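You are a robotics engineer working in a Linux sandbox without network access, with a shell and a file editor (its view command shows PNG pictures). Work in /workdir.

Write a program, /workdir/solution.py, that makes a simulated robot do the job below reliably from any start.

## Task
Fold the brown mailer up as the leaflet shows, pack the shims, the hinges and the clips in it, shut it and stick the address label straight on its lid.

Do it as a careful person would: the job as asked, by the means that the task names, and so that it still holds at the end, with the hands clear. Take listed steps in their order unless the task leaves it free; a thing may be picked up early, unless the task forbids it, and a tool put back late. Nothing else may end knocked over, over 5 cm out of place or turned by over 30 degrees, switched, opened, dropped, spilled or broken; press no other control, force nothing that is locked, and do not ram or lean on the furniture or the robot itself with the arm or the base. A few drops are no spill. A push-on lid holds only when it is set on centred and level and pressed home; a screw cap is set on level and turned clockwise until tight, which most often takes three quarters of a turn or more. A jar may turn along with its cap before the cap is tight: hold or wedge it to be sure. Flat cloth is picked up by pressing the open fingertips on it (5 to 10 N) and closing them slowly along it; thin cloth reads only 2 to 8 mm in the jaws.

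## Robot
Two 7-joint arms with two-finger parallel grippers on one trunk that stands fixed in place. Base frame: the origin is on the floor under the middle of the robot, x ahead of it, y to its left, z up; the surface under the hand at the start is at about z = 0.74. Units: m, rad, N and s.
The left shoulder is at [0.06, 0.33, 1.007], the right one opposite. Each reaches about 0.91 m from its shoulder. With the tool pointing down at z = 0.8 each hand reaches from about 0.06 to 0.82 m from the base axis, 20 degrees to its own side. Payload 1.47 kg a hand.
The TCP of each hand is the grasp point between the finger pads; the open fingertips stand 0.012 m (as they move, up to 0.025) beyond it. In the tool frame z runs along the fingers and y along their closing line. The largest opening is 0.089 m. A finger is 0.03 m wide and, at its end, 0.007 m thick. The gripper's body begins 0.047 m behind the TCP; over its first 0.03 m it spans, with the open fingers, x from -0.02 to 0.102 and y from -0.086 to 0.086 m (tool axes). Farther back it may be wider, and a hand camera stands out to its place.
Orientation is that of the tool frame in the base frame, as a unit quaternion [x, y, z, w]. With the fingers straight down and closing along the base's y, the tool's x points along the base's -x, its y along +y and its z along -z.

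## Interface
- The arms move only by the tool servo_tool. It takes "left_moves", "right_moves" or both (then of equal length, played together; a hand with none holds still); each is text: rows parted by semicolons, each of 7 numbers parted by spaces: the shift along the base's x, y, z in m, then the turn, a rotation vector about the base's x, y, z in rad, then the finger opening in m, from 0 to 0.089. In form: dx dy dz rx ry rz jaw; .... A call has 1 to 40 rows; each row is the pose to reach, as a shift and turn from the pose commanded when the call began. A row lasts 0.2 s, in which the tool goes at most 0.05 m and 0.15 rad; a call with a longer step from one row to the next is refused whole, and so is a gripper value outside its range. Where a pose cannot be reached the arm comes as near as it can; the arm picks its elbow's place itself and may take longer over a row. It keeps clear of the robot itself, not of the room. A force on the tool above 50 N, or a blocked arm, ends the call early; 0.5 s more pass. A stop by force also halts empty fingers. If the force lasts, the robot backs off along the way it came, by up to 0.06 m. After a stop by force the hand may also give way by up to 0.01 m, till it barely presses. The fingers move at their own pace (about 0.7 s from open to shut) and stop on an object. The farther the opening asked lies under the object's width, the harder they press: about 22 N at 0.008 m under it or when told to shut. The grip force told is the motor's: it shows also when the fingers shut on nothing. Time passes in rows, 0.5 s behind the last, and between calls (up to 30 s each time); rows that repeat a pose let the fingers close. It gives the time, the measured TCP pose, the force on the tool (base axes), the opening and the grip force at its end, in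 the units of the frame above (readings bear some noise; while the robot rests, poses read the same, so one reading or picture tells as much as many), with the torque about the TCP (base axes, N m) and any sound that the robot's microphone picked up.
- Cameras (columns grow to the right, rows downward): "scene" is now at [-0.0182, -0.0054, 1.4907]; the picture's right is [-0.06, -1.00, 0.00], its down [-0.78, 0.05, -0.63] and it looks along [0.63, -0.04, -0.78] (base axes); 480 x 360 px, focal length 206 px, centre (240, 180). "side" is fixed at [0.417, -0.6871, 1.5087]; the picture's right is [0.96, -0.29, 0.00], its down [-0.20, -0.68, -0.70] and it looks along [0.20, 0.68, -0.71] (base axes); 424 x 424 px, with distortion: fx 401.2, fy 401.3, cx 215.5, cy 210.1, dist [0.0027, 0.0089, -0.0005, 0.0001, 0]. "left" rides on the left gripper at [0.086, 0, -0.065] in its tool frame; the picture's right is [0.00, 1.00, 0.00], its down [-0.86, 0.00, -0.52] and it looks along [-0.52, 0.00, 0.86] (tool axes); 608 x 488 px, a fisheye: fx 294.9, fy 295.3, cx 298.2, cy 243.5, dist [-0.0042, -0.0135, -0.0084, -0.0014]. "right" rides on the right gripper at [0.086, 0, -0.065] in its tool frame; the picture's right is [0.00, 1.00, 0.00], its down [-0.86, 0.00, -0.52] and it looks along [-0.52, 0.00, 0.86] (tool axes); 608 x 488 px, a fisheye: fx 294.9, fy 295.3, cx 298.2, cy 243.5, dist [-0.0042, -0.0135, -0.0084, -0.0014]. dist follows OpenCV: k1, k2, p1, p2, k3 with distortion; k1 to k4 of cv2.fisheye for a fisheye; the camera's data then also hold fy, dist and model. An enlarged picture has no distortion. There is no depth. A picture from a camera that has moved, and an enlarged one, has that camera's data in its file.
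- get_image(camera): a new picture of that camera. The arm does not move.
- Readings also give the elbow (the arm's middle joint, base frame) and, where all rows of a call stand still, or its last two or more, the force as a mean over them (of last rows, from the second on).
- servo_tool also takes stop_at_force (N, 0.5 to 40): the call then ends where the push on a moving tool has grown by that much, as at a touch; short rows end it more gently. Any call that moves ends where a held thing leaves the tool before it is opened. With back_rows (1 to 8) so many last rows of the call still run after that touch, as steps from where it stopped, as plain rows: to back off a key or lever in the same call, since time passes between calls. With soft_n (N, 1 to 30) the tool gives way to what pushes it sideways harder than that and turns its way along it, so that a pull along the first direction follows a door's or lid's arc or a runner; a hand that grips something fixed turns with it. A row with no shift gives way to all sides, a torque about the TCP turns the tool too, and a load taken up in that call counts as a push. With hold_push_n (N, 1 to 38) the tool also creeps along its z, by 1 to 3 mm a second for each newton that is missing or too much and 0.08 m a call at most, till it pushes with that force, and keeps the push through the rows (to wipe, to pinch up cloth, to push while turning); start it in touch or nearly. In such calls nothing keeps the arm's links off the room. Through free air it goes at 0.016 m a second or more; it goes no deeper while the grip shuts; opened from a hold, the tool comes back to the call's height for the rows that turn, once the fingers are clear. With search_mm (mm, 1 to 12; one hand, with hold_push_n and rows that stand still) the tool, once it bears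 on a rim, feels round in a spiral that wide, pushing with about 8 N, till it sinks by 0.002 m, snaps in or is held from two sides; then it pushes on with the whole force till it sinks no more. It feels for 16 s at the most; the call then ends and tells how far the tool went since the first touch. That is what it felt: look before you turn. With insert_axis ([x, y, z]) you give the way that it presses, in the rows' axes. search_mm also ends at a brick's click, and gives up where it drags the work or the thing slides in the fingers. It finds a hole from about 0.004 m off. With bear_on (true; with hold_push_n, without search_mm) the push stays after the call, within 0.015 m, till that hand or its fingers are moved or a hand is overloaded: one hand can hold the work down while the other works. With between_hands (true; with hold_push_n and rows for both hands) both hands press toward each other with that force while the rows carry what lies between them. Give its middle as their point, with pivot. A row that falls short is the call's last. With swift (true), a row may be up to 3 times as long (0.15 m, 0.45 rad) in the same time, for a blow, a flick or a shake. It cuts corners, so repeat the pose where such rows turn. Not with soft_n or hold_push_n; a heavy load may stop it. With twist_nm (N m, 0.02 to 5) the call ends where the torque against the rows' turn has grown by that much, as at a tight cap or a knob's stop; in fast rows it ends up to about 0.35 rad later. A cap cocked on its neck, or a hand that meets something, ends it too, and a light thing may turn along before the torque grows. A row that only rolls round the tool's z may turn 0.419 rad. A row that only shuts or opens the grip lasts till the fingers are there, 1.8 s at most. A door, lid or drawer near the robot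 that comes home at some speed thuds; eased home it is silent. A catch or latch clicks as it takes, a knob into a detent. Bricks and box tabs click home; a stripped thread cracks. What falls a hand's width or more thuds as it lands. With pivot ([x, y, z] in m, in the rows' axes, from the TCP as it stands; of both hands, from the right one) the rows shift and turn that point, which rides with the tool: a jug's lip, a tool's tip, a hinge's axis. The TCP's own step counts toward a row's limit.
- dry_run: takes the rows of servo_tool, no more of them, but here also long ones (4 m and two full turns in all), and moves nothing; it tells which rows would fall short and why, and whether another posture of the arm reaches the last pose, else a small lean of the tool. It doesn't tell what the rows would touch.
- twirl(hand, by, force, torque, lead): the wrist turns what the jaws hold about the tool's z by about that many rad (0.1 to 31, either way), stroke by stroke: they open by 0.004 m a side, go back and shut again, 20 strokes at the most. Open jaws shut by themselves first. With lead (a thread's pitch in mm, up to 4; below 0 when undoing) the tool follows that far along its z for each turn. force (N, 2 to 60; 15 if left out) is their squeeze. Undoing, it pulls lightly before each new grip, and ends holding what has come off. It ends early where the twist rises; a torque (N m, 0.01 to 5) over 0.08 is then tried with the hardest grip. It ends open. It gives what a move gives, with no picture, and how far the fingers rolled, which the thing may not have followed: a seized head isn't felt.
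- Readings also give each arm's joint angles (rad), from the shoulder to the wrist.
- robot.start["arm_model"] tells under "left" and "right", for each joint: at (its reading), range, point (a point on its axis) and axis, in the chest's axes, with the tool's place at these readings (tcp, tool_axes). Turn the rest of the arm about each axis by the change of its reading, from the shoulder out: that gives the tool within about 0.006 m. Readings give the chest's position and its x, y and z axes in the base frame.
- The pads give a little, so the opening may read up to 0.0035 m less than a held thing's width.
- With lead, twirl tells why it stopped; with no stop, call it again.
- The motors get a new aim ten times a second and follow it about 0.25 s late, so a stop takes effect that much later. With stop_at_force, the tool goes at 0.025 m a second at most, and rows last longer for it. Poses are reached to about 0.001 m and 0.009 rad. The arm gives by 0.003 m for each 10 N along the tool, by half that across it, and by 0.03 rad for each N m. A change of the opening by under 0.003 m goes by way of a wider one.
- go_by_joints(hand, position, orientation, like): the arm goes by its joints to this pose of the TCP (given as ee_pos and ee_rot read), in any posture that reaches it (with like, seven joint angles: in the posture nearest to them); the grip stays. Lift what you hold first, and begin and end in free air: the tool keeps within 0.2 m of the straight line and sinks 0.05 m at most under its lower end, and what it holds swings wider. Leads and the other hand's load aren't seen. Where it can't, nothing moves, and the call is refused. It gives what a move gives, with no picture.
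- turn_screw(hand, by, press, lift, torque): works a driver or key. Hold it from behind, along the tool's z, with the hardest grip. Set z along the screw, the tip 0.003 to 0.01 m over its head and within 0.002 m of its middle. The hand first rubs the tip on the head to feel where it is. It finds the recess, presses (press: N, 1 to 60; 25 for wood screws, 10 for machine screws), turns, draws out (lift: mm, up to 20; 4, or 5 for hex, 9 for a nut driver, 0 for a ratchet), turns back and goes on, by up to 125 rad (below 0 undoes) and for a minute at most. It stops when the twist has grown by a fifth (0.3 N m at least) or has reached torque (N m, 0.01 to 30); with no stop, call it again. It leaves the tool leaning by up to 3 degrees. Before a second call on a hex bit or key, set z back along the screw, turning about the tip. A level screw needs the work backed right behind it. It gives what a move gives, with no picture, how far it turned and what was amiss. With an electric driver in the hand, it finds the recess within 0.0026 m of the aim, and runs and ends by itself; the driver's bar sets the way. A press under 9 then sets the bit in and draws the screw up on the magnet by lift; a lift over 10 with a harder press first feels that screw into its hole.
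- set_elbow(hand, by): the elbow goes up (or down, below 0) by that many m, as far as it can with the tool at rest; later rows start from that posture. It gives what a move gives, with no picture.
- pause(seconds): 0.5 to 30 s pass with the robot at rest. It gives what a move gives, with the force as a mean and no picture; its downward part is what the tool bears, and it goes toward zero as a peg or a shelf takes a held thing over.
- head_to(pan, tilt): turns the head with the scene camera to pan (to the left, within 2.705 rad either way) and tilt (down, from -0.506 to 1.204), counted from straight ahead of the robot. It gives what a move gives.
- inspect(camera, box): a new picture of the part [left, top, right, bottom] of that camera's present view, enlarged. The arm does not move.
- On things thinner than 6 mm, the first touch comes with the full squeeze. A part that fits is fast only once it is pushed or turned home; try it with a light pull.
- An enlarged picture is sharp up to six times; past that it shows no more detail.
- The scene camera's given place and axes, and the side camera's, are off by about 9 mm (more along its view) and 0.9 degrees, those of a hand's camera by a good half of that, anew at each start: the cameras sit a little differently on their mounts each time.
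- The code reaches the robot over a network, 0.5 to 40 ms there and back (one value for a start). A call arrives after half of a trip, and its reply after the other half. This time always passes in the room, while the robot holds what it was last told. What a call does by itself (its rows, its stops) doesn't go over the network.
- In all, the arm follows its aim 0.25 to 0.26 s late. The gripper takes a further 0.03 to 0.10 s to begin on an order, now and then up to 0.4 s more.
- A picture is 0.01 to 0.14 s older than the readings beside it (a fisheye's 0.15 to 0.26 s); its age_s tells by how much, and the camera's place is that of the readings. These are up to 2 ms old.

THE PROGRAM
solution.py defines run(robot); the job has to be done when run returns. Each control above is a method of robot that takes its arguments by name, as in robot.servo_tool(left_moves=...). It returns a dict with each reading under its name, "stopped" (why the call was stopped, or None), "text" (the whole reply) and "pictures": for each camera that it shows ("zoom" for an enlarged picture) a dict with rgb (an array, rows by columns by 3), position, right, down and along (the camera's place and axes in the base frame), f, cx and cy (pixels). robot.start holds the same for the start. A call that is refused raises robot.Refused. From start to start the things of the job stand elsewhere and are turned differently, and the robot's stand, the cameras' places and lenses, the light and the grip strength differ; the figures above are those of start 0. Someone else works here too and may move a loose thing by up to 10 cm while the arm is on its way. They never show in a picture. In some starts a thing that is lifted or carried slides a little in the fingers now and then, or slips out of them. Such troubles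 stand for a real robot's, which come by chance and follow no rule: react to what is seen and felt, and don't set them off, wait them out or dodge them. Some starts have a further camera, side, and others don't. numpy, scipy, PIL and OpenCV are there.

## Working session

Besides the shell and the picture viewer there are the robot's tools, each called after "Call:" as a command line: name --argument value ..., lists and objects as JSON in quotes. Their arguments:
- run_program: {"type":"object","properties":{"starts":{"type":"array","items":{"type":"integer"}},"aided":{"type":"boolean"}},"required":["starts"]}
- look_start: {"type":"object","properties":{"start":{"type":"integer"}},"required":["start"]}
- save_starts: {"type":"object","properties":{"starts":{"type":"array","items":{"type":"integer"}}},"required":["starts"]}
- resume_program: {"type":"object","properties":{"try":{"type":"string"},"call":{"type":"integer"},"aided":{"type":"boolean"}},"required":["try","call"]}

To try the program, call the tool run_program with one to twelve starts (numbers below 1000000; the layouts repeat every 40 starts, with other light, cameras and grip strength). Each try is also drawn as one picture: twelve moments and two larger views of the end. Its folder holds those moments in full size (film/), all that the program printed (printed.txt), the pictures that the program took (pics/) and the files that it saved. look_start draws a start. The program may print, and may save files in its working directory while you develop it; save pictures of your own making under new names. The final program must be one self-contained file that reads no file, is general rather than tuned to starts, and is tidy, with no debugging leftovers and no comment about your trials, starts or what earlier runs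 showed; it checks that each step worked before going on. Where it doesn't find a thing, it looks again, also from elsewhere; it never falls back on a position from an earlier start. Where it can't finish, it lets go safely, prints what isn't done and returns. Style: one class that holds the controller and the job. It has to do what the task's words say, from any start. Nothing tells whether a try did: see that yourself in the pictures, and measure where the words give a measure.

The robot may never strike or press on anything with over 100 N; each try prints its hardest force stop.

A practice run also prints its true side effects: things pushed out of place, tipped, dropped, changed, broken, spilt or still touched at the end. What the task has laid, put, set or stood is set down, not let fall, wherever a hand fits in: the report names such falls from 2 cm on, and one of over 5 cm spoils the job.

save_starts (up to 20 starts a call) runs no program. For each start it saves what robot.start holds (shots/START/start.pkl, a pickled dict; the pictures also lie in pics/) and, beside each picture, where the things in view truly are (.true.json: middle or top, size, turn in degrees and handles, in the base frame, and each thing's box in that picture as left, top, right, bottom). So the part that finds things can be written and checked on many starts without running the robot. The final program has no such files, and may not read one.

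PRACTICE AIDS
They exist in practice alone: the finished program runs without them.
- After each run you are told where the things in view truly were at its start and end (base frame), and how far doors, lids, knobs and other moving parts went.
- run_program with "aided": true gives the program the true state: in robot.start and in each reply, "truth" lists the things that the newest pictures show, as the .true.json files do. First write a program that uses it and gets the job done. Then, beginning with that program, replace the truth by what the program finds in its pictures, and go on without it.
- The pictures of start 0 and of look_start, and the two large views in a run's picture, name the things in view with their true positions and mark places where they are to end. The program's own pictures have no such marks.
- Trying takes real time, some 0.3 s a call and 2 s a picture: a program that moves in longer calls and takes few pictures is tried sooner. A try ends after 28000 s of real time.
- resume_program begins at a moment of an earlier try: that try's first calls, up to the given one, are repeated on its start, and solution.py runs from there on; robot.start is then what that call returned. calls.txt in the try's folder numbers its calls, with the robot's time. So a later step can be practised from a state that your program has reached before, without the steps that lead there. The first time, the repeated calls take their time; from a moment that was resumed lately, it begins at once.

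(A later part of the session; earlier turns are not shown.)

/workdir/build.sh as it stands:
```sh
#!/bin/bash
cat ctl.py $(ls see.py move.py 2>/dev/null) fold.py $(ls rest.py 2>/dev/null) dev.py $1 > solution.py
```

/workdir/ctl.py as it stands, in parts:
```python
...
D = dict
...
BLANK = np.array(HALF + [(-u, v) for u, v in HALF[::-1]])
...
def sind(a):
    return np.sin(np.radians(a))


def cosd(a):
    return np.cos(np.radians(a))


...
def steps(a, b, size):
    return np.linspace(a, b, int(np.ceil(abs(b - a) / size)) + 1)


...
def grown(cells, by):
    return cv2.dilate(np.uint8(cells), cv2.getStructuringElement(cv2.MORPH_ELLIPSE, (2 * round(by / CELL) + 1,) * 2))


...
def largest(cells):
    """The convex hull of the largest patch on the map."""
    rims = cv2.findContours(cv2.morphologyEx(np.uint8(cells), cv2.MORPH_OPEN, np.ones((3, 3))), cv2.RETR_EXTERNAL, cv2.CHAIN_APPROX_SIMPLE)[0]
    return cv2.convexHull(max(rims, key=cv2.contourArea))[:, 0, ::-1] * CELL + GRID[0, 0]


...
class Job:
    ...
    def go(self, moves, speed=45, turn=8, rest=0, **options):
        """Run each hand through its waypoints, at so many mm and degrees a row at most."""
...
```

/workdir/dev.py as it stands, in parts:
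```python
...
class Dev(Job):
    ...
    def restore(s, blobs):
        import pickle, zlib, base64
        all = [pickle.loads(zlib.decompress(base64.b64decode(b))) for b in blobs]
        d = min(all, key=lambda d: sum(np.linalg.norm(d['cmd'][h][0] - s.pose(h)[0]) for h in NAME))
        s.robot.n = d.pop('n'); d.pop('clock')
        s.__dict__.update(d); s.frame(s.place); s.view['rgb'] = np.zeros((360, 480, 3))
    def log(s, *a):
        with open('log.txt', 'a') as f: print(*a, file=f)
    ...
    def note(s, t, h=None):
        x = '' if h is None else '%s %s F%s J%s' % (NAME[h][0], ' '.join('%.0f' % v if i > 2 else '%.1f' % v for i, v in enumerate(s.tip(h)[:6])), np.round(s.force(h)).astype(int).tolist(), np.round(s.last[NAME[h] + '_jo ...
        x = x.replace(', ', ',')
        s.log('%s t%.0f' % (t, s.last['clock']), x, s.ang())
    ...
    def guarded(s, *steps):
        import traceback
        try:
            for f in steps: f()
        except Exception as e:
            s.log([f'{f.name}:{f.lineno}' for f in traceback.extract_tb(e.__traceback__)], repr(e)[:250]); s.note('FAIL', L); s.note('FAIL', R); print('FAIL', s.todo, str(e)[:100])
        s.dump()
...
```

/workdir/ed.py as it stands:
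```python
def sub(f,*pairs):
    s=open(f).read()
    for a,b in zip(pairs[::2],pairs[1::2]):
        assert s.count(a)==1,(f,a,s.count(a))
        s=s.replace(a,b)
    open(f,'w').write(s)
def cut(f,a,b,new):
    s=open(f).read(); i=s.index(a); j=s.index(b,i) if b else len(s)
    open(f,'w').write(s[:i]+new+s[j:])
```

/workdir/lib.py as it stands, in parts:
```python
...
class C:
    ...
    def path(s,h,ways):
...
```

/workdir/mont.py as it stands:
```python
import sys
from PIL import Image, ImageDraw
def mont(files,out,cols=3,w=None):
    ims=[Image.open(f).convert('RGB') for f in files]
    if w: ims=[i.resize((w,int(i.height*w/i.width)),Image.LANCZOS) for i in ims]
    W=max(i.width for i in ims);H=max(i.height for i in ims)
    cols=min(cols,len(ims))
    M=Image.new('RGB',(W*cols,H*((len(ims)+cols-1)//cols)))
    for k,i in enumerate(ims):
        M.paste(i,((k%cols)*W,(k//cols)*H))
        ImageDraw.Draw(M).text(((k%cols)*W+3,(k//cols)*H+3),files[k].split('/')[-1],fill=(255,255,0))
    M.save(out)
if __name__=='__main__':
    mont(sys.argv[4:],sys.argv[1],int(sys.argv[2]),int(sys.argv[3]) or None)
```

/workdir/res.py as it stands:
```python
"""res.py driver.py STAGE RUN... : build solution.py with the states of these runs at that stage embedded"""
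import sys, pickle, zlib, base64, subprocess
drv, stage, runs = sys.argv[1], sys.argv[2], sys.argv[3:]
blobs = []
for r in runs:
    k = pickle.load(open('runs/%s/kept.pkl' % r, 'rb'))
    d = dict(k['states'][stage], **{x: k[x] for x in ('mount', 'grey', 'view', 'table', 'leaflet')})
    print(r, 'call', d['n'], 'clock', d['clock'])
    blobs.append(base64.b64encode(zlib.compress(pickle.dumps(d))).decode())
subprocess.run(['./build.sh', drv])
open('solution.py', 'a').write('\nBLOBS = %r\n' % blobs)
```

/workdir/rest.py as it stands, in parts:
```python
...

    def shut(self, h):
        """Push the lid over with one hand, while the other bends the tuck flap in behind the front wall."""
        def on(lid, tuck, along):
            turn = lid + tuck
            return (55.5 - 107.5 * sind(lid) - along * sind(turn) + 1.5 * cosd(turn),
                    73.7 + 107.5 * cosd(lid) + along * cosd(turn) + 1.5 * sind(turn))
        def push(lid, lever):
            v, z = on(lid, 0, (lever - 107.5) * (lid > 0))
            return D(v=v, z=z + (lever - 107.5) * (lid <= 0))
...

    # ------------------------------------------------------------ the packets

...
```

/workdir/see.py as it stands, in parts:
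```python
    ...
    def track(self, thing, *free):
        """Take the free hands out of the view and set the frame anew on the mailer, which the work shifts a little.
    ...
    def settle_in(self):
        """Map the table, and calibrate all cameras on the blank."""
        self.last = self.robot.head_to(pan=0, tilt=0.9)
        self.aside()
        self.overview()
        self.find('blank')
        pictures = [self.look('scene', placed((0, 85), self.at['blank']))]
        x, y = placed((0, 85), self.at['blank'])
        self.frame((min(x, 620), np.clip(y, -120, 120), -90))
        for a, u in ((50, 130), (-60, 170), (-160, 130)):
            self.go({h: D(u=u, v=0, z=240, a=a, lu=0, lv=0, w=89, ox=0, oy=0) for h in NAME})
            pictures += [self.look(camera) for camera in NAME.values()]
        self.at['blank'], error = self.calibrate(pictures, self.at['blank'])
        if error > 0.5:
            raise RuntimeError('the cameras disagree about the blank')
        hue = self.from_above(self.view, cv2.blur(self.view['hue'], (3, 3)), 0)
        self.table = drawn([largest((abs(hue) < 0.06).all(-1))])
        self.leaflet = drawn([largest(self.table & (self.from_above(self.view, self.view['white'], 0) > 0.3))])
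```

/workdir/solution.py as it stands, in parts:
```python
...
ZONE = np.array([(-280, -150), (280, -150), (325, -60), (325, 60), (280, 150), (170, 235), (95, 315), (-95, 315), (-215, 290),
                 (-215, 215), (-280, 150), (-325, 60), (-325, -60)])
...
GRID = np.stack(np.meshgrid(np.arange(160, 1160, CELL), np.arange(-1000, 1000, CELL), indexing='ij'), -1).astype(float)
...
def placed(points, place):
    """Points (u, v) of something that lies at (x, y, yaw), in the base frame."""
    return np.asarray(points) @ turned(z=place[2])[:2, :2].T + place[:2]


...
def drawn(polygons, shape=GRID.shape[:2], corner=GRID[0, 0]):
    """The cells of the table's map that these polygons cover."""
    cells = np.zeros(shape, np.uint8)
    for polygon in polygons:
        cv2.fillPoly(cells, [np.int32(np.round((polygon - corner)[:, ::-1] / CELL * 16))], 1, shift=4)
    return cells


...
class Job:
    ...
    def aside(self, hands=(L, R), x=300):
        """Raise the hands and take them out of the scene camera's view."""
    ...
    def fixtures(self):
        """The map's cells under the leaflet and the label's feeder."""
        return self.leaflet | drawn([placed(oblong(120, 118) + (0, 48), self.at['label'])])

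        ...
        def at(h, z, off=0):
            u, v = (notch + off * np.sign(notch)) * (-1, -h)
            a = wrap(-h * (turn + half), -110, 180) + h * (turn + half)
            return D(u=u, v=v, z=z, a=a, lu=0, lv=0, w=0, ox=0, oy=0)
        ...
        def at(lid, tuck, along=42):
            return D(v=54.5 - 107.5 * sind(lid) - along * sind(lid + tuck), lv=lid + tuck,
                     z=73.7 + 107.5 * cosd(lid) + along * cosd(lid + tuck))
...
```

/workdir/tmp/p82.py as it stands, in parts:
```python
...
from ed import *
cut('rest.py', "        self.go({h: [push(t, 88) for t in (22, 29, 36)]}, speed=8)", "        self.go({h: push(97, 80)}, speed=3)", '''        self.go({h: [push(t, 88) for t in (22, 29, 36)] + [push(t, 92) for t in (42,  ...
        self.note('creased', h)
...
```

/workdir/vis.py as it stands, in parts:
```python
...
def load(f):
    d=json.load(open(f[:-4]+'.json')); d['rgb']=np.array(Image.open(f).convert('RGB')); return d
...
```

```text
truly, parts that move: brown mailer right wall top turns from 90 (shut) to 0 (open) degrees: 0 at the start, 0 to 0 on the way, 0 at the end; brown mailer right outer wall turns from 90 (shut) to 0 (open) degrees: -0 at the start, -0 to -0 on the way, -0 at the end; brown mailer right inner wall turns from 90 (shut) to 0 (open) degrees: 0 at the start, 0 to 0 on the way, 0 at the end; brown mailer right back ear turns from 90 (shut) to 0 (open) degrees: 0 at the start, 0 to 0 on the way, 0 at the end; brown mailer right front ear turns from 90 (shut) to 0 (open) degrees: -0 at the start, -0 to -0 on the way, -0 at the end; brown mailer left inner wall turns from 90 (shut) to 0 (open) degrees: 0 at the start, 0 to 0 on the way, 0 at the end; brown mailer left front ear turns from 90 (shut) to 0 (open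) degrees: -0 at the start, -0 to -0 on the way, -0 at the end; brown mailer left wall top turns from 90 (shut) to 0 (open) degrees: 0 at the start, 0 to 0 on the way, 0 at the end
FAIL ['fold', 'pack', 'shut', 'label'] there is no room to fold the mailer

start 61: the program ran to its end; ended at 544 s after 370 calls; force stops 0; side effects: parcel label is still touched; picture: runs/087_start61/film.png
truly, at the start (base frame, m): brown mailer middle [0.524, -0.014, 0.741], turned -117.0 degrees; shims middle [0.477, 0.333, 0.748], turned 115.0 degrees; brown mailer inside top [0.528, -0.016, 0.743], turned -117.0 degrees; hinges middle [0.61, 0.357, 0.748], turned -1.0 degrees; clips middle [0.393, 0.216, 0.748], turned -3.0 degrees; address label middle [0.549, -0.431, 0.815], turned -59.0 degrees; brown mailer right outer wall middle [0.464, -0.134, 0.741], turned to -0.0 degrees (shut 90.0, open 0.0); brown mailer right wall top middle [0.446, -0.169, 0.741], turned to 0.0 degrees (shut 90.0, open 0.0); brown mailer right front ear middle [0.39, -0.081, 0.741], turned to -0.0 degrees (shut 90.0, open 0.0); brown mailer right inner wall middle [0.429, -0.204, 0.741], turned to 0.0 degrees (shut 90.0, open 0.0); brown mailer right back ear middle [0.551, -0.162, 0.741], turned to 0.0 degrees (shut 90.0, open 0.0); brown mailer front wall middle [0.443, 0.027, 0.741], turned to 0.0 degrees (shut 90.0, open 0.0); brown mailer back wall middle [0.606, -0.055, 0.741], turned to -0.0 degrees (shut 90.0, open 0.0); brown mailer right lid wing middle [0.635, -0.197, 0.741], turned to 0.0 degrees (shut 90.0, open 0.0); brown mailer left front ear middle [0.497, 0.133, 0.741], turned to -0.0 degrees (shut 90.0, open 0.0); brown mailer lid middle [0.686,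 -0.096, 0.741], turned to -0.0 degrees (shut 90.0, open 0.0)
truly, at the end (base frame, m): brown mailer middle [0.497, -0.002, 0.741], turned -94.0 degrees; shims middle [0.501, -0.004, 0.751], turned 86.0 degrees; brown mailer inside top [0.501, -0.002, 0.743], turned -94.0 degrees; hinges middle [0.501, -0.004, 0.767], turned -94.0 degrees; clips middle [0.5, -0.001, 0.783], turned -94.0 degrees; address label middle [0.495, -0.022, 0.864], turned -90.0 degrees; brown mailer right wall top middle [0.49, -0.097, 0.814], turned to 85.9 degrees (shut 90.0, open 0.0); brown mailer lid middle [0.499, -0.002, 0.811], turned to 92.5 degrees (shut 90.0, open 0.0); brown mailer right lid wing middle [0.494, -0.089, 0.785], turned to 89.2 degrees (shut 90.0, open 0.0); brown mailer right front ear middle [0.459, -0.094, 0.776], turned to 89.5 degrees (shut 90.0, open 0.0); brown mailer front wall middle [0.441, 0.002, 0.777], turned to 89.2 degrees (shut 90.0, open 0.0); brown mailer right inner wall middle [0.491, -0.093, 0.779], turned to 93.5 degrees (shut 90.0, open 0.0); brown mailer tuck flap middle [0.445, 0.002, 0.776], turned to 87.0 degrees (shut 90.0, open 0.0); brown mailer right outer wall middle [0.49, -0.1, 0.778], turned to 89.6 degrees (shut 90.0, open 0.0); brown mailer right back ear middle [0.521, -0.099, 0.776], turned to 89.5 degrees (shut 90.0, open 0.0); brown mailer back wall middle [0.553, -0.006, 0.778], turned to 89.9 degrees (shut 90.0, open 0.0)
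truly, parts that move: brown mailer right outer wall turns from 90 (shut) to 0 (open) degrees: -0 at the start, -0 to 90.3 on the way, 89.6 at the end; brown mailer right wall top turns from 90 (shut) to 0 (open) degrees: 0 at the start, -0.5 to 98.3 on the way, 85.9 at the end; brown mailer right front ear turns from 90 (shut) to 0 (open) degrees: -0 at the start, -33.5 to 171.5 on the way, 89.5 at the end; brown mailer right inner wall turns from 90 (shut) to 0 (open) degrees: 0 at the start, 0 to 110 on the way, 93.5 at the end; brown mailer right back ear turns from 90 (shut) to 0 (open) degrees: 0 at the start, -21.6 to 162.2 on the way, 89.5 at the end; brown mailer front wall turns from 90 (shut) to 0 (open) degrees: 0 at the start, 0 to 151.4 on the way, 89.2 at the end; brown mailer back wall turns from 90 (shut) to 0 (open) degrees: -0 at the start, -0 to 147.6 on the way, 89.9 at the end; brown mailer right lid wing turns from 90 (shut) to 0 (open) degrees: 0 at the start, 0 to 172 on the way, 89.2 at the end
FAIL ['label'] the arm does not get where it should

start 55: the program ran to its end; ended at 665 s after 444 calls; force stops 0; side effects: none; picture: runs/087_start55/film.png
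truly, at the start (base frame, m): brown mailer middle [0.483, -0.174, 0.741], turned -58.0 degrees; shims middle [0.453, 0.198, 0.748], turned 85.0 degrees; brown mailer inside top [0.487, -0.172, 0.743], turned -58.0 degrees; hinges middle [0.665, 0.102, 0.748], turned 106.0 degrees; clips middle [0.597, 0.253, 0.748], turned -178.0 degrees; address label middle [0.381, -0.502, 0.815], turned -82.0 degrees; brown mailer front wall middle [0.406, -0.222, 0.741], turned to 0.0 degrees (shut 90.0, open 0.0); brown mailer left inner wall middle [0.372, 0.007, 0.741], turned to 0.0 degrees (shut 90.0, open 0.0); brown mailer left back ear middle [0.497, -0.025, 0.741], turned to 0.0 degrees (shut 90.0, open 0.0); brown mailer left wall top middle [0.392, -0.026, 0.741], turned to 0.0 degrees (shut 90.0, open 0.0); brown mailer right front ear middle [0.469, -0.323, 0.741], turned to -0.0 degrees (shut 90.0, open 0.0); brown mailer left lid wing middle [0.578, 0.018, 0.741], turned to 0.0 degrees (shut 90.0, open 0.0); brown mailer left outer wall middle [0.413, -0.06, 0.741], turned to -0.0 degrees (shut 90.0, open 0.0); brown mailer left front ear middle [0.344, -0.12, 0.741], turned to -0.0 degrees (shut 90.0, open 0.0); brown mailer right outer wall middle [0.554, -0.289, 0.741], turned to -0.0 degrees (shut 90.0, open 0.0); label feeder middle [0.428, -0.495, 0.777], turned -82.0 degrees
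truly, at the end (base frame, m): brown mailer middle [0.563, -0.034, 0.741], turned -110.0 degrees; shims middle [0.567, -0.04, 0.751], turned 70.0 degrees; brown mailer inside top [0.567, -0.035, 0.743], turned -110.0 degrees; hinges middle [0.566, -0.036, 0.767], turned 71.0 degrees; clips middle [0.564, -0.039, 0.783], turned 71.0 degrees; address label middle [0.381, -0.502, 0.815], turned -82.0 degrees; brown mailer right wall top middle [0.531, -0.123, 0.814], turned to 80.6 degrees (shut 90.0, open 0.0); brown mailer right lid wing middle [0.53, -0.114, 0.823], turned to 89.2 degrees (shut 90.0, open 0.0); brown mailer right outer wall middle [0.529, -0.126, 0.778], turned to 89.7 degrees (shut 90.0, open 0.0); brown mailer right inner wall middle [0.532, -0.119, 0.779], turned to 98.7 degrees (shut 90.0, open 0.0); brown mailer right front ear middle [0.498, -0.111, 0.779], turned to 89.5 degrees (shut 90.0, open 0.0); brown mailer right back ear middle [0.559, -0.133, 0.776], turned to 89.5 degrees (shut 90.0, open 0.0); brown mailer tuck flap middle [0.508, -0.013, 0.895], turned to -0.3 degrees (shut 90.0, open 0.0); label feeder middle [0.428, -0.495, 0.777], turned -82.0 degrees; brown mailer lid middle [0.574, -0.038, 0.845], turned to 54.8 degrees (shut 90.0, open 0.0); brown mailer left lid wing middle [0.59, 0.05, 0.823], turned to 89.1 degrees (shut 90.0, open 0.0)
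truly, parts that move: brown mailer front wall turns from 90 (shut) to 0 (open) degrees: 0 at the start, 0 to 151.2 on the way, 83.4 at the end; brown mailer left inner wall turns from 90 (shut) to 0 (open) degrees: 0 at the start, 0 to 110.1 on the way, 91.8 at the end; brown mailer left back ear turns from 90 (shut) to 0 (open) degrees: 0 at the start, -22.6 to 166.7 on the way, 89.5 at the end; brown mailer left wall top turns from 90 (shut) to 0 (open) degrees: 0 at the start, -0.4 to 97.4 on the way, 87.6 at the end; brown mailer right front ear turns from 90 (shut) to 0 (open) degrees: -0 at the start, -29.8 to 171.2 on the way, 89.5 at the end; brown mailer left lid wing turns from 90 (shut) to 0 (open) degrees: 0 at the start, -2.6 to 172 on the way, 89.1 at the end; brown mailer left outer wall turns from 90 (shut) to 0 (open) degrees: -0 at the start, -0 to 90.3 on the way, 89.6 at the end; brown mailer left front ear turns from 90 (shut) to 0 (open) degrees: -0 at the start, -13.1 to 168.4 on the way, 89.8 at the end
FAIL ['shut', 'label'] the lid does not stay shut

start 47: the program ran to its end; ended at 549 s after 352 calls; force stops 0; side effects: none; picture: runs/087_start47/film.png
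truly, at the start (base frame, m): brown mailer middle [0.465, 0.026, 0.741], turned -74.0 degrees; shims middle [0.402, 0.338, 0.748], turned 99.0 degrees; brown mailer inside top [0.469, 0.027, 0.743], turned -74.0 degrees; hinges middle [0.651, 0.27, 0.748], turned -13.0 degrees; clips middle [0.507, 0.476, 0.748], turned 147.0 degrees; address label middle [0.441, -0.369, 0.815], turned -125.0 degrees; brown mailer right outer wall middle [0.504, -0.103, 0.741], turned to -0.0 degrees (shut 90.0, open 0.0); brown mailer right front ear middle [0.413, -0.114, 0.741], turned to -0.0 degrees (shut 90.0, open 0.0); brown mailer front wall middle [0.378, 0.0, 0.741], turned to 0.0 degrees (shut 90.0, open 0.0); brown mailer right wall top middle [0.515, -0.141, 0.741], turned to 0.0 degrees (shut 90.0, open 0.0); brown mailer left inner wall middle [0.405, 0.23, 0.741], turned to 0.0 degrees (shut 90.0, open 0.0); brown mailer right back ear middle [0.586, -0.063, 0.741], turned to 0.0 degrees (shut 90.0, open 0.0); brown mailer back wall middle [0.553, 0.052, 0.741], turned to -0.0 degrees (shut 90.0, open 0.0); brown mailer left wall top middle [0.416, 0.193, 0.741], turned to 0.0 degrees (shut 90.0, open 0.0); brown mailer right inner wall middle [0.526, -0.178, 0.741], turned to 0.0 degrees (shut 90.0, open 0.0); brown mailer left outer wall middle [0.427, 0.155, 0.741], turned to -0.0 degrees (shut 90.0, open 0.0)
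truly, at the end (base frame, m): brown mailer middle [0.559, 0.004, 0.741], turned -105.0 degrees; shims middle [0.564, 0.002, 0.751], turned 76.0 degrees; brown mailer inside top [0.563, 0.003, 0.743], turned -105.0 degrees; hinges middle [0.562, 0.002, 0.767], turned -104.0 degrees; clips middle [0.561, 0.003, 0.783], turned 76.0 degrees; address label middle [0.441, -0.369, 0.815], turned -125.0 degrees; brown mailer right wall top middle [0.535, -0.088, 0.814], turned to 88.0 degrees (shut 90.0, open 0.0); brown mailer right lid wing middle [0.534, -0.079, 0.823], turned to 88.9 degrees (shut 90.0, open 0.0); label feeder middle [0.48, -0.397, 0.777], turned -125.0 degrees; brown mailer right outer wall middle [0.534, -0.091, 0.778], turned to 89.6 degrees (shut 90.0, open 0.0); brown mailer right inner wall middle [0.536, -0.084, 0.778], turned to 91.4 degrees (shut 90.0, open 0.0); brown mailer right front ear middle [0.501, -0.079, 0.779], turned to 89.5 degrees (shut 90.0, open 0.0); brown mailer right back ear middle [0.565, -0.095, 0.776], turned to 89.5 degrees (shut 90.0, open 0.0); brown mailer tuck flap middle [0.502, 0.019, 0.893], turned to 3.6 degrees (shut 90.0, open 0.0); brown mailer lid middle [0.571, 0.001, 0.845], turned to 55.0 degrees (shut 90.0, open 0.0); brown mailer left lid wing middle [0.578, 0.09, 0.823], turned to 88.9 degrees (shut 90.0, open 0.0)
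truly, parts that move: brown mailer right outer wall turns from 90 (shut) to 0 (open) degrees: -0 at the start, -0 to 90.4 on the way, 89.6 at the end; brown mailer right front ear turns from 90 (shut) to 0 (open) degrees: -0 at the start, -34.6 to 170.9 on the way, 89.5 at the end; brown mailer front wall turns from 90 (shut) to 0 (open) degrees: 0 at the start, 0 to 151.7 on the way, 83.7 at the end; brown mailer right wall top turns from 90 (shut) to 0 (open) degrees: 0 at the start, -0.5 to 97.9 on the way, 88 at the end; brown mailer left inner wall turns from 90 (shut) to 0 (open) degrees: 0 at the start, -0.1 to 109.7 on the way, 89.9 at the end; brown mailer right back ear turns from 90 (shut) to 0 (open) degrees: 0 at the start, -15.5 to 160.8 on the way, 89.5 at the end; brown mailer back wall turns from 90 (shut) to 0 (open) degrees: -0 at the start, -0 to 146 on the way, 89.5 at the end; brown mailer left wall top turns from 90 (shut) to 0 (open) degrees: 0 at the start, -0.4 to 97.9 on the way, 89.5 at the end
FAIL ['shut', 'label'] the lid does not stay shut

start 42: the program ran to its end; ended at 596 s after 409 calls; force stops 0; side effects: none; picture: runs/087_start42/film.png
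truly, at the start (base frame, m): brown mailer middle [0.502, 0.004, 0.741], turned -99.0 degrees; shims middle [0.434, 0.283, 0.748], turned 84.0 degrees; brown mailer inside top [0.506, 0.003, 0.743], turned -99.0 degrees; hinges middle [0.641, 0.218, 0.748], turned -131.0 degrees; clips middle [0.654, 0.333, 0.748], turned 174.0 degrees; address label middle [0.549, -0.426, 0.815], turned -71.0 degrees; brown mailer right wall top middle [0.476, -0.168, 0.741], turned to 0.0 degrees (shut 90.0, open 0.0); brown mailer right inner wall middle [0.47, -0.206, 0.741], turned to 0.0 degrees (shut 90.0, open 0.0); brown mailer right outer wall middle [0.482, -0.129, 0.741], turned to -0.0 degrees (shut 90.0, open 0.0); brown mailer right front ear middle [0.395, -0.101, 0.741], turned to -0.0 degrees (shut 90.0, open 0.0); brown mailer left front ear middle [0.431, 0.136, 0.741], turned to -0.0 degrees (shut 90.0, open 0.0); brown mailer right back ear middle [0.573, -0.128, 0.741], turned to 0.0 degrees (shut 90.0, open 0.0); brown mailer left inner wall middle [0.534, 0.214, 0.741], turned to 0.0 degrees (shut 90.0, open 0.0); brown mailer left wall top middle [0.528, 0.176, 0.741], turned to 0.0 degrees (shut 90.0, open 0.0); brown mailer left outer wall middle [0.522, 0.137, 0.741], turned to -0.0 degrees (shut 90.0, open 0.0); brown mailer front wall middle [0.412, 0.018, 0.741], turned to 0.0 degrees (shut 90.0, open 0.0)
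truly, at the end (base frame, m): brown mailer middle [0.513, -0.007, 0.741], turned -94.0 degrees; shims middle [0.516, -0.006, 0.751], turned 86.0 degrees; brown mailer inside top [0.517, -0.007, 0.743], turned -94.0 degrees; hinges middle [0.516, -0.009, 0.767], turned -94.0 degrees; clips middle [0.517, -0.008, 0.783], turned 86.0 degrees; address label middle [0.513, -0.027, 0.813], turned -93.0 degrees; brown mailer lid middle [0.513, -0.007, 0.811], turned to 91.8 degrees (shut 90.0, open 0.0); brown mailer right wall top middle [0.506, -0.102, 0.814], turned to 85.7 degrees (shut 90.0, open 0.0); brown mailer right lid wing middle [0.509, -0.094, 0.785], turned to 89.2 degrees (shut 90.0, open 0.0); brown mailer tuck flap middle [0.46, -0.003, 0.776], turned to 87.8 degrees (shut 90.0, open 0.0); brown mailer front wall middle [0.457, -0.003, 0.777], turned to 89.2 degrees (shut 90.0, open 0.0); brown mailer right inner wall middle [0.506, -0.098, 0.779], turned to 93.7 degrees (shut 90.0, open 0.0); brown mailer back wall middle [0.567, -0.011, 0.778], turned to 90.7 degrees (shut 90.0, open 0.0); brown mailer right outer wall middle [0.506, -0.105, 0.778], turned to 89.6 degrees (shut 90.0, open 0.0); brown mailer right front ear middle [0.475, -0.1, 0.776], turned to 89.5 degrees (shut 90.0, open 0.0); brown mailer right back ear middle [0.536, -0.104, 0.776], turned to 89.5 degrees (shut 90.0, open 0.0)
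truly, parts that move: brown mailer right wall top turns from 90 (shut) to 0 (open) degrees: 0 at the start, -0.4 to 88.4 on the way, 85.7 at the end; brown mailer right inner wall turns from 90 (shut) to 0 (open) degrees: 0 at the start, -0.4 to 111.2 on the way, 93.7 at the end; brown mailer right outer wall turns from 90 (shut) to 0 (open) degrees: -0 at the start, -0.5 to 90.3 on the way, 89.6 at the end; brown mailer right front ear turns from 90 (shut) to 0 (open) degrees: -0 at the start, -27.5 to 171.9 on the way, 89.5 at the end; brown mailer left front ear turns from 90 (shut) to 0 (open) degrees: -0 at the start, -11.3 to 170.2 on the way, 89.5 at the end; brown mailer right back ear turns from 90 (shut) to 0 (open) degrees: 0 at the start, -40.2 to 166.5 on the way, 89.5 at the end; brown mailer left inner wall turns from 90 (shut) to 0 (open) degrees: 0 at the start, -0.2 to 109.7 on the way, 88.7 at the end; brown mailer left wall top turns from 90 (shut) to 0 (open) degrees: 0 at the start, -0.5 to 97.4 on the way, 90.7 at the end
FAIL ['label'] the arm does not get where it should
```

```bash
cd /workdir; for s in 43 78 44 47 49; do echo == $s; awk '/## close/,/## stick/' runs/087_start$s/log.txt | grep -vE "^(behind|15|creased|\[)" | head -9 | sed -E 's/ [LR](liwi|to|in)=[0-9]+//g; s/ J\[[^]]*\]//' | cut -c1-130; done; for s in 49 42; do awk '/## stick/,0' runs/087_start$s/log.txt | uniq | cut -c1-190 | sed 's/.*as the arm can//' | uniq | tail -14; done
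```

```text
== 43
## close call 313
   see tray 1.00 [515, 39, -84] err 2.1 0.4 -0.6
back t486 l 25.7 -3.7 141.9 -0 -15 0 F[1,0,2] b(0,-0 y1 t0) li=40 tuF=59
bent t490 r 5.3 -36.1 105.6 -90 -15 55 F[1,-1,2] b(-1,7 y4 t0) tuF=112 li=46
tuck in t492 r 4.2 -49.4 90.4 -90 -15 55 F[1,-4,6] b(0,7 y4 t0) tuF=100 li=55 F=83
off t493 l 24.4 -17.5 126.1 0 -16 1 F[5,8,28] b(0,7 y4 t0) li=55 tuF=100 F=83
   ! [] stopped in row 4 (left hand): the force on the tool passed its limit a 
FAIL t494 l 24.2 -13.1 121.7 0 -16 2 F[0,1,2] b(1,-2 y4 t0) li=65 tuF=62 B=83 F=83
FAIL t494 r 61.3 -129.6 149.2 -90 -15 55 F[0,1,0] b(1,-2 y4 t0) li=65 tuF=62 B=83 F=83
== 78
## close call 289
   see tray 1.00 [496, 0, -91] err 1.9 0.1 0.6
back t451 r 24.5 -2.9 142.5 -0 -15 -0 F[0,1,1] b(0,1 y-1 t0) li=40 tuF=59
bent t456 l 5.1 -35.2 105.8 -90 -15 55 F[1,-3,1] b(1,9 y-5 t0) tuF=110 li=47
tuck in t458 l 4.8 -48.8 90.0 -90 -15 55 F[0,-3,4] b(2,9 y-6 t0) tuF=98 li=55 F=83
off t459 r 23.9 -17.5 126.9 0 -16 1 F[3,8,27] b(2,9 y-6 t0) li=55 tuF=98 F=83
   ! [] stopped in row 4 (right hand): the force on the tool passed its limit  
FAIL t460 l 61.1 -128.8 150.1 -90 -15 55 F[1,0,0] b(2,6 y-6 t0) li=67 tuF=62 B=83 F=83
FAIL t460 r 23.9 -11.0 121.5 1 -17 2 F[-1,1,2] b(2,6 y-6 t0) li=67 tuF=62 B=83 F=83
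== 44
## close call 331
   see tray 0.98 [510, 0, -88] err 1.1 -0.2 0.2
back t510 r 27.5 -4.4 139.0 0 -15 0 F[0,1,2] b(1,-3 y-0 t0) li=41 tuF=58
bent t515 l 5.8 -38.1 107.3 -90 -15 55 F[1,-3,1] b(3,10 y-5 t0) tuF=105 li=47
tuck in t516 l 3.5 -49.1 88.6 -90 -15 55 F[-1,-3,-1] b(3,10 y-6 t0) tuF=85 li=69
off t518 r 27.4 -27.0 106.7 0 -15 0 F[0,0,1] b(3,10 y-6 t0) li=70 tuF=59
down t519 r 26.3 -31.5 80.7 -0 -15 -0 F[1,-1,6] b(3,10 y-6 t0) li=86 tuF=52
pressed t521 r 26.5 -30.1 76.2 -0 -16 -0 F[5,-7,24] b(3,10 y-6 t0) li=89 tuF=6
shut t523  b(3,10 y-6 t0) tuF=26 li=50
== 47
## close call 300
   see tray 0.99 [496, 28, -86] err 1.1 0.3 0.2
back t464 r 25.8 -4.2 141.5 -0 -15 -0 F[1,0,1] b(-1,-0 y-0 t0) li=41 tuF=59
bent t469 l 5.6 -38.3 108.8 -90 -15 55 F[1,-3,0] b(1,7 y-4 t0) tuF=109 li=45
tuck in t470 l 4.5 -50.8 93.0 -90 -15 55 F[1,-3,5] b(1,7 y-4 t0) tuF=98 li=55 F=84
off t472 r 26.1 -26.8 109.9 -0 -15 0 F[0,0,1] b(1,7 y-4 t0) li=68 tuF=60 F=84
down t473 r 25.1 -32.0 84.2 -0 -15 -0 F[1,-1,5] b(1,7 y-4 t0) li=83 tuF=43 F=84
pressed t475 r 25.0 -30.9 74.0 -0 -15 0 F[3,-7,17] b(1,8 y-4 t0) li=91 tuF=-16 F=84
shut t477  b(1,8 y-4 t0) tuF=8 li=50 F=84
== 49
## close call 318
   see tray 0.98 [491, 4, -91] err 1.7 -0.2 0.4
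back t488 r 24.2 -3.6 141.3 0 -15 -0 F[-1,1,0] b(-0,-1 y-0 t0) li=40 tuF=59
bent t493 l 4.2 -35.2 107.2 -90 -15 55 F[1,-2,0] b(2,6 y-4 t0) tuF=113 li=45
tuck in t496 l 5.0 -46.2 89.5 -90 -15 55 F[1,1,0] b(2,7 y-4 t0) tuF=105 li=67
off t497 r 26.0 -27.0 109.2 0 -15 -0 F[2,1,2] b(2,7 y-4 t0) li=68 tuF=105
down t498 r 24.4 -32.1 82.1 0 -15 -0 F[-1,0,1] b(2,7 y-4 t0) li=85 tuF=94
pressed t500 r 24.9 -30.6 72.0 0 -15 0 F[2,-4,13] b(2,7 y-4 t0) li=93 tuF=87
shut t502  b(2,7 y-4 t0) li=93 tuF=87
rolled t526 r 28.8 -19.6 84.4 73 7 75 F[-4,-3,0] J[0.9,-0.1,-1.5] b(-384,196 y-30 t0) label [-2, 1, 84] y1 t2
lifted t527 r 29.8 -19.4 92.0 74 8 75 F[0,0,0] J[0.9,-0.1,-1.5] b(-384,196 y-30 t0) label [0, 1, 88] y-0 t11
up t532 r 32.4 -19.0 221.1 90 0 0 F[-1,-1,0] J[-0.0,1.1,0.8] b(-384,196 y-30 t0) label [2, -19, 202] y-0 t89
   see label 0.10 [472, -438, -65] err -37.7 25.3 40.2
   see box 0.98 [500, 2, -95] err 1.4 -0.1 -0.2
: r']  ow 10 (row 10: the arm would meet the robot's body; short by 0.004 m and 0.052 rad)
over t540 r 51.4 -20.4 142.7 90 -0 72 F[-1,0,0] J[0.1,-0.1,3.1] b(0,-1 y0 t0) label [22, -7, 131] y4 t28
: r']  ow 1 (row 1: the arm would meet the robot's body; short by 0.011 m and 0.017 rad)
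: r']  ow 1 (row 1: the arm would meet the robot's body; short by 0.026 m and 0.035 rad)
: r']  ow 1 (row 1: the arm would meet the robot's body; short by 0.025 m and 0.035 rad)
: r']  ow 1 (row 1: the arm would meet the robot's body; short by 0.026 m and 0.035 rad)
['guarded:1326', 'work:1226', 'f:1350', 'stick_label:1092', 'lay_label:1074', 'go:1300', 'go:226', 'play:273'] RuntimeError('the arm does not get where it should')
FAIL t545 l 229.1 9.2 170.3 -89 0 -0 F[0,0,0] J[-0.8,1.3,-0.9] b(0,-1 y0 t0) label [21, -7, 128] y4 t27
FAIL t545 r 51.1 -20.5 139.4 90 -0 72 F[0,0,1] J[0.1,-0.1,3.1] b(0,-1 y0 t0) label [21, -7, 128] y4 t27
: ro']  w 1 (row 1: joint 6 at its end (1 is at the shoulder); short by 0.009 m and 0.017 rad)
: ro']  w 1 (row 1: joint 6 at its end (1 is at the shoulder); short by 0.007 m and 0.017 rad)
: ro']  w 1 (row 1: joint 6 at its end (1 is at the shoulder); short by 0.009 m and 0.0 rad)
: ro']  w 1 (row 1: joint 6 at its end (1 is at the shoulder); short by 0.017 m and 0.0 rad)
: ro']  w 1 (row 1: joint 6 at its end (1 is at the shoulder); short by 0.015 m and 0.0 rad)
: ro']  w 1 (row 1: joint 6 at its end (1 is at the shoulder); short by 0.014 m and 0.0 rad)
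: ro']  w 1 (row 1: joint 6 at its end (1 is at the shoulder); short by 0.012 m and 0.0 rad)
: ro']  w 1 (row 1: joint 6 at its end (1 is at the shoulder); short by 0.025 m and 0.0 rad)
: ro']  w 1 (row 1: joint 6 at its end (1 is at the shoulder); short by 0.024 m and 0.0 rad)
: ro']  w 1 (row 1: joint 6 at its end (1 is at the shoulder); short by 0.023 m and 0.0 rad)
: ro']  w 1 (row 1: joint 6 at its end (1 is at the shoulder); short by 0.021 m and 0.017 rad)
['guarded:1326', 'work:1226', 'f:1350', 'stick_label:1106', 'go:1300', 'go:226', 'play:273'] RuntimeError('the arm does not get where it should')
FAIL t596 l -29.9 -7.2 77.7 -90 -1 1 F[1,0,0] J[-1.7,-1.6,1.9] b(-0,-2 y-0 t0) label [20, 0, 73] y1 t2
FAIL t596 r 279.4 -0.7 220.6 80 0 0 F[0,1,0] J[0.2,1.2,1.4] b(-0,-2 y-0 t0) label [20, 0, 73] y1 t2
```

```bash
cd /workdir
cat > tmp/w6.py <<'EOF'
import sys; sys.path.insert(0,'.')
exec(open('solution.py').read().split('class Counted')[0])
import pickle, lay
class Rb: start=pickle.load(open('shots/0/start.pkl','rb'))
s=Job(Rb); k=pickle.load(open('runs/087_start66/kept.pkl','rb')); s.table,s.leaflet=k['table'],k['leaflet']; s.at['label']=np.array([494,-514,-53.])
im=np.dstack([s.table*90,s.fixtures()*255,drawn([placed(ZONE,np.array([490,0,-90.]))])*150]).astype(np.uint8)[::-1,::-1]
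cv2.imwrite('tmp/w.png',im)
print(GRID[s.table>0].min(0),GRID[s.table>0].max(0),GRID[s.leaflet>0].min(0),GRID[s.leaflet>0].max(0))
EOF
python3 tmp/w6.py; python3 mont.py tmp/m.png 2 560 $(ls runs/087_start66/pics/*_scene.png | tail -1) tmp/w.png
```

```text
[ 348. -220.] [1132.  552.] [ 888. -200.] [1104.  -16.]
```

View /workdir/tmp/m.png

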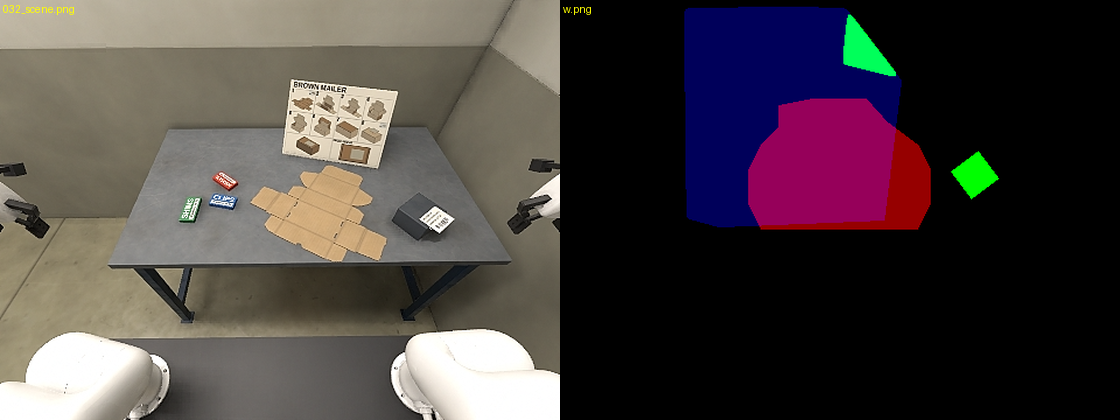

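```bash
cd /workdir && cat > tmp/p88.py <<'EOF'
import sys; sys.path.insert(0,'.')
from ed import *
sub('see.py', """        self.table = drawn([largest((abs(hue) < 0.06).all(-1))])
""", """        hidden = grown(drawn([placed(BLANK, self.at['blank'])]), 30) & (GRID[..., 0] > max(self.at['blank'][0], x))
        self.table = drawn([largest((abs(hue) < 0.06).all(-1) | hidden)])
""")
cut('rest.py', "    def shut(self, h):", "    # ------------------------------------------------------------ the packets", '''    def behind_front(self, v):
        """Waypoints that set the closed fingers low against the front wall."""
        return [D(u=200, v=-100, z=200, w=0), D(u=-5, v=-100, z=70, a=-90, lu=-15, lv=55, ox=0, oy=4), D(v=-64, z=27), D(v=v)]

    def shut(self, h):
        """Push the lid over with one hand, while the other bends the tuck flap in behind the front wall.
        The levers are such that the two pushes cancel, for the box slides easily."""
        def on(lid, tuck, along):
            turn = lid + tuck
            return (55.5 - 107.5 * sind(lid) - along * sind(turn) + 1.5 * cosd(turn),
                    73.7 + 107.5 * cosd(lid) + along * cosd(turn) + 1.5 * sind(turn))
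        def push(lid, lever):
            v, z = on(lid, 0, (lever - 107.5) * (lid > 0))
            return D(v=v, z=z + (lever - 107.5) * (lid <= 0))
        guide = lambda *at: D(zip('vz', on(*at)))
        self.go({h: [D(u=230, v=60, z=160, w=0), D(u=170, v=162, z=118, a=0, lu=-15, lv=0, ox=-15, oy=0), D(u=5)], -h: self.behind_front(-59)})
        self.note('behind', h)
        self.go({h: [push(t, 82) for t in steps(-48, 15, 10)]}, speed=15)
        self.go({h: [push(t, 90) for t in (22, 29, 36, 42, 47, 51)]}, speed=8)
        self.note('creased', h)
        self.go({h: [push(46, 80), push(44, P['l'])]}, speed=8)
        self.note('back', h)
        self.go({-h: [D(v=-115, z=60), D(v=-135, z=160), guide(44, 42, 50)]})
        for lid, tuck, along in P['path']:
            self.go({h: push(lid, P['l']), -h: guide(lid, tuck, along)}, speed=8, rest=2)
            self.note('p %d %d' % (lid, tuck), h)
            self.note('g', -h)
        self.go({-h: [D(dv=-20, dz=4), D(u=60, v=-130, z=150)]})
        self.note('off', h)
        if self.go({h: [push(76, 70), push(86, 80)]}, speed=10, stop_at_force=5):
            self.note('down', h)
            self.go({h: push(96, 80)}, speed=3)
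            self.note('pressed', h)
        self.go({h: [D(dz=12), D(z=190)]}, speed=20)
        self.note('shut')

''')
EOF
python3 tmp/p88.py; cat > e7.py <<'EOF'

P = dict(l=64, path=[(44, 58, 52), (44, 80, 53), (45, 100, 54), (46, 117, 53), (52, 118, 50), (58, 116, 44), (66, 109, 34)])
def run(robot):
    s = Dev(robot); s.only = 1; s.restore(BLOBS)
    def f():
        h = L if s.at['mailer'][1] > 30 else R
        s.go({L: D(u=300, z=200)}); s.track('tray', L, R); s.shut(h)
    s.guarded(f)
EOF
python3 res.py e7.py close 087_start44 087_start43 087_start78 087_start47 087_start75 087_start55; sed -n 329,333p runs/087_start44/calls.txt | cut -c1-100
```

```text
087_start44 call 331 clock 495.7
087_start43 call 313 clock 471.2
087_start78 call 289 clock 437.6
087_start47 call 300 clock 449.8
087_start75 call 356 clock 528.1
087_start55 call 392 clock 565.3
329 493.9 s pause
330 493.9 s get_image
331 495.7 s servo_tool
332 496.8 s servo_tool
333 497.6 s servo_tool
```

Call:
resume_program --try "087_start44" --call 331 --aided true

```text
start 44: the program ran to its end; ended at 529 s after 19 calls; force stops 0; side effects: none; picture: runs/088_start44/film.png
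truly, at the start (base frame, m): brown mailer middle [0.555, -0.03, 0.741], turned -60.0 degrees; shims middle [0.818, 0.312, 0.748], turned -10.0 degrees; brown mailer inside top [0.559, -0.028, 0.743], turned -60.0 degrees; hinges middle [0.503, 0.256, 0.748], turned 14.0 degrees; clips middle [0.699, 0.327, 0.748], turned 106.0 degrees; address label middle [0.69, -0.441, 0.815], turned -97.0 degrees; brown mailer front wall middle [0.476, -0.075, 0.741], turned to 0.0 degrees (shut 90.0, open 0.0); brown mailer right front ear middle [0.536, -0.178, 0.741], turned to -0.0 degrees (shut 90.0, open 0.0); brown mailer left inner wall middle [0.45, 0.155, 0.741], turned to 0.0 degrees (shut 90.0, open 0.0); brown mailer left front ear middle [0.418, 0.03, 0.741], turned to -0.0 degrees (shut 90.0, open 0.0); brown mailer left wall top middle [0.47, 0.121, 0.741], turned to 0.0 degrees (shut 90.0, open 0.0); brown mailer right outer wall middle [0.622, -0.147, 0.741], turned to -0.0 degrees (shut 90.0, open 0.0); brown mailer left outer wall middle [0.489, 0.087, 0.741], turned to -0.0 degrees (shut 90.0, open 0.0); brown mailer right wall top middle [0.641, -0.181, 0.741], turned to 0.0 degrees (shut 90.0, open 0.0); brown mailer right inner wall middle [0.66, -0.215, 0.741], turned to 0.0 degrees (shut 90.0, open 0.0); brown mailer left back ear middle [0.575, 0.119, 0.741], turned to 0.0 degrees (shut 90.0, open 0.0)
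truly, at the end (base frame, m): brown mailer middle [0.513, -0.001, 0.741], turned -90.0 degrees; shims middle [0.518, -0.002, 0.751], turned -90.0 degrees; brown mailer inside top [0.517, -0.001, 0.743], turned -90.0 degrees; hinges middle [0.516, 0.0, 0.767], turned -90.0 degrees; clips middle [0.515, 0.0, 0.783], turned 90.0 degrees; address label middle [0.69, -0.441, 0.815], turned -97.0 degrees; brown mailer lid middle [0.514, -0.001, 0.811], turned to 92.6 degrees (shut 90.0, open 0.0); brown mailer right wall top middle [0.512, -0.096, 0.814], turned to 86.5 degrees (shut 90.0, open 0.0); brown mailer front wall middle [0.457, 0.0, 0.777], turned to 89.2 degrees (shut 90.0, open 0.0); brown mailer tuck flap middle [0.46, 0.0, 0.776], turned to 87.0 degrees (shut 90.0, open 0.0); brown mailer left wall top middle [0.513, 0.095, 0.813], turned to 90.5 degrees (shut 90.0, open 0.0); brown mailer left front ear middle [0.482, 0.095, 0.776], turned to 89.5 degrees (shut 90.0, open 0.0); brown mailer right lid wing middle [0.515, -0.088, 0.785], turned to 89.2 degrees (shut 90.0, open 0.0); brown mailer back wall middle [0.568, -0.001, 0.778], turned to 89.9 degrees (shut 90.0, open 0.0); brown mailer right inner wall middle [0.512, -0.092, 0.778], turned to 92.9 degrees (shut 90.0, open 0.0); brown mailer right outer wall middle [0.512, -0.099, 0.778], turned to 89.6 degrees (shut 90.0, open 0.0)
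truly, parts that move: brown mailer front wall turns from 90 (shut) to 0 (open) degrees: 0 at the start, -0.2 to 149.1 on the way, 89.2 at the end; brown mailer right front ear turns from 90 (shut) to 0 (open) degrees: -0 at the start, -26.5 to 172 on the way, 89.5 at the end; brown mailer left inner wall turns from 90 (shut) to 0 (open) degrees: 0 at the start, 0 to 109.2 on the way, 88.7 at the end; brown mailer left front ear turns from 90 (shut) to 0 (open) degrees: -0 at the start, -10.5 to 166.3 on the way, 89.5 at the end; brown mailer left wall top turns from 90 (shut) to 0 (open) degrees: 0 at the start, -0.5 to 97.8 on the way, 90.5 at the end; brown mailer right outer wall turns from 90 (shut) to 0 (open) degrees: -0 at the start, -0 to 90.3 on the way, 89.6 at the end; brown mailer left outer wall turns from 90 (shut) to 0 (open) degrees: -0 at the start, -0 to 90.3 on the way, 89.6 at the end; brown mailer right wall top turns from 90 (shut) to 0 (open) degrees: 0 at the start, -0.4 to 90.3 on the way, 86.5 at the end
```

```bash
cd /workdir; cat > sh.sh <<'EOF'
#!/bin/bash
for d in runs/$1*; do sed -E 's/ [LR](liwi|to|in)=[0-9]+//g; s/ J\[[^]]*\]//; s/ t[0-9]+ / /' $d/log.txt | cut -c1-${W:-130}; done
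EOF
chmod +x sh.sh; ./sh.sh 088
```

```text
   see tray 0.98 [510, 0, -88] err 1.1 -0.2 0.2
behind r 6.7 163.8 116.7 -0 -15 -0 F[0,1,0] b(-0,-1 y-0 t0) tuF=58 li=-37
creased r 7.7 -15.9 132.6 0 -15 0 F[1,2,1] b(-0,-2 y-0 t0) li=49 tuF=58
back r 7.4 10.4 122.6 -0 -15 -0 F[1,1,2] b(-0,-2 y-0 t0) li=41 tuF=58
p 44 58 r 7.2 10.0 122.1 -0 -15 -0 F[0,0,0] b(-0,-2 y-0 t0) li=42 tuF=70
g l -4.2 -70.6 142.5 -90 -15 55 F[0,0,1] b(-0,-2 y-0 t0) li=42 tuF=70
p 44 80 r 7.0 12.2 121.7 -0 -15 -0 F[0,0,0] b(-0,-2 y-0 t0) li=44 tuF=87
g l -5.5 -64.7 122.6 -90 -15 55 F[0,0,1] b(-0,-2 y-0 t0) li=44 tuF=87
p 45 100 r 5.7 11.4 118.3 -0 -15 -0 F[0,0,0] b(-0,-0 y-1 t0) tuF=103 li=46
g l -4.9 -52.6 106.2 -90 -15 55 F[0,-1,2] b(-0,-0 y-1 t0) tuF=103 li=46
p 46 117 r 5.8 10.9 119.3 -0 -15 -0 F[0,1,0] b(-0,4 y-2 t0) tuF=115 li=46
g l -4.5 -40.3 99.1 -90 -15 55 F[0,-2,1] b(-0,4 y-2 t0) tuF=115 li=46
p 52 118 r 5.7 6.8 115.0 0 -15 0 F[0,2,2] b(-0,4 y-2 t0) tuF=116 li=51
g l -4.4 -41.0 90.7 -90 -15 55 F[0,-3,0] b(-0,4 y-2 t0) tuF=116 li=51
p 58 116 r 5.6 3.2 111.8 0 -15 0 F[0,3,2] b(-0,3 y-2 t0) tuF=115 li=55
g l -5.3 -42.4 87.3 -90 -15 55 F[1,-2,-1] b(-0,3 y-2 t0) tuF=115 li=55
p 66 109 r 5.7 -1.2 104.0 0 -15 0 F[-1,2,4] b(-0,3 y-2 t0) tuF=107 li=63
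g l -4.8 -47.9 85.2 -90 -15 55 F[0,-2,-1] b(-0,3 y-2 t0) tuF=107 li=63
off r 5.4 -2.5 102.5 0 -15 0 F[1,1,3] b(-0,3 y-2 t0) li=65 tuF=107
down r 6.0 -25.3 81.8 -0 -15 -0 F[0,1,1] b(1,2 y-2 t0) li=85 tuF=95
pressed r 5.8 -23.7 72.7 -0 -15 0 F[2,-4,11] b(1,2 y-2 t0) li=93 tuF=87
shut  b(1,2 y-2 t0) li=93 tuF=87
```

```bash
cd /workdir && python3 - <<'EOF'
from ed import *
sub('rest.py', "for t in (22, 29, 36, 42, 47, 51)]", "for t in (22, 29, 36)]", "[push(46, 80), push(44, P['l'])]", "[push(30, 84), push(28, P['l'])]",
 "D(v=-135, z=160), guide(44, 42, 50)]", "D(v=-135, z=195), guide(28, 40, 48)]")
sub('e7.py', "l=64, path=[(44, 58, 52), (44, 80, 53), (45, 100, 54), (46, 117, 53), (52, 118, 50), (58, 116, 44), (66, 109, 34)]",
 "l=68, path=[(28, 58, 47), (28, 80, 47), (28, 100, 47), (29, 115, 47), (36, 117, 49), (44, 117, 52), (52, 117, 52), (58, 116, 45), (66, 109, 34)]")
EOF
python3 res.py e7.py close 087_start44 087_start43 087_start78 087_start47 087_start75 087_start55 >/dev/null
```

```text
(no output)
```

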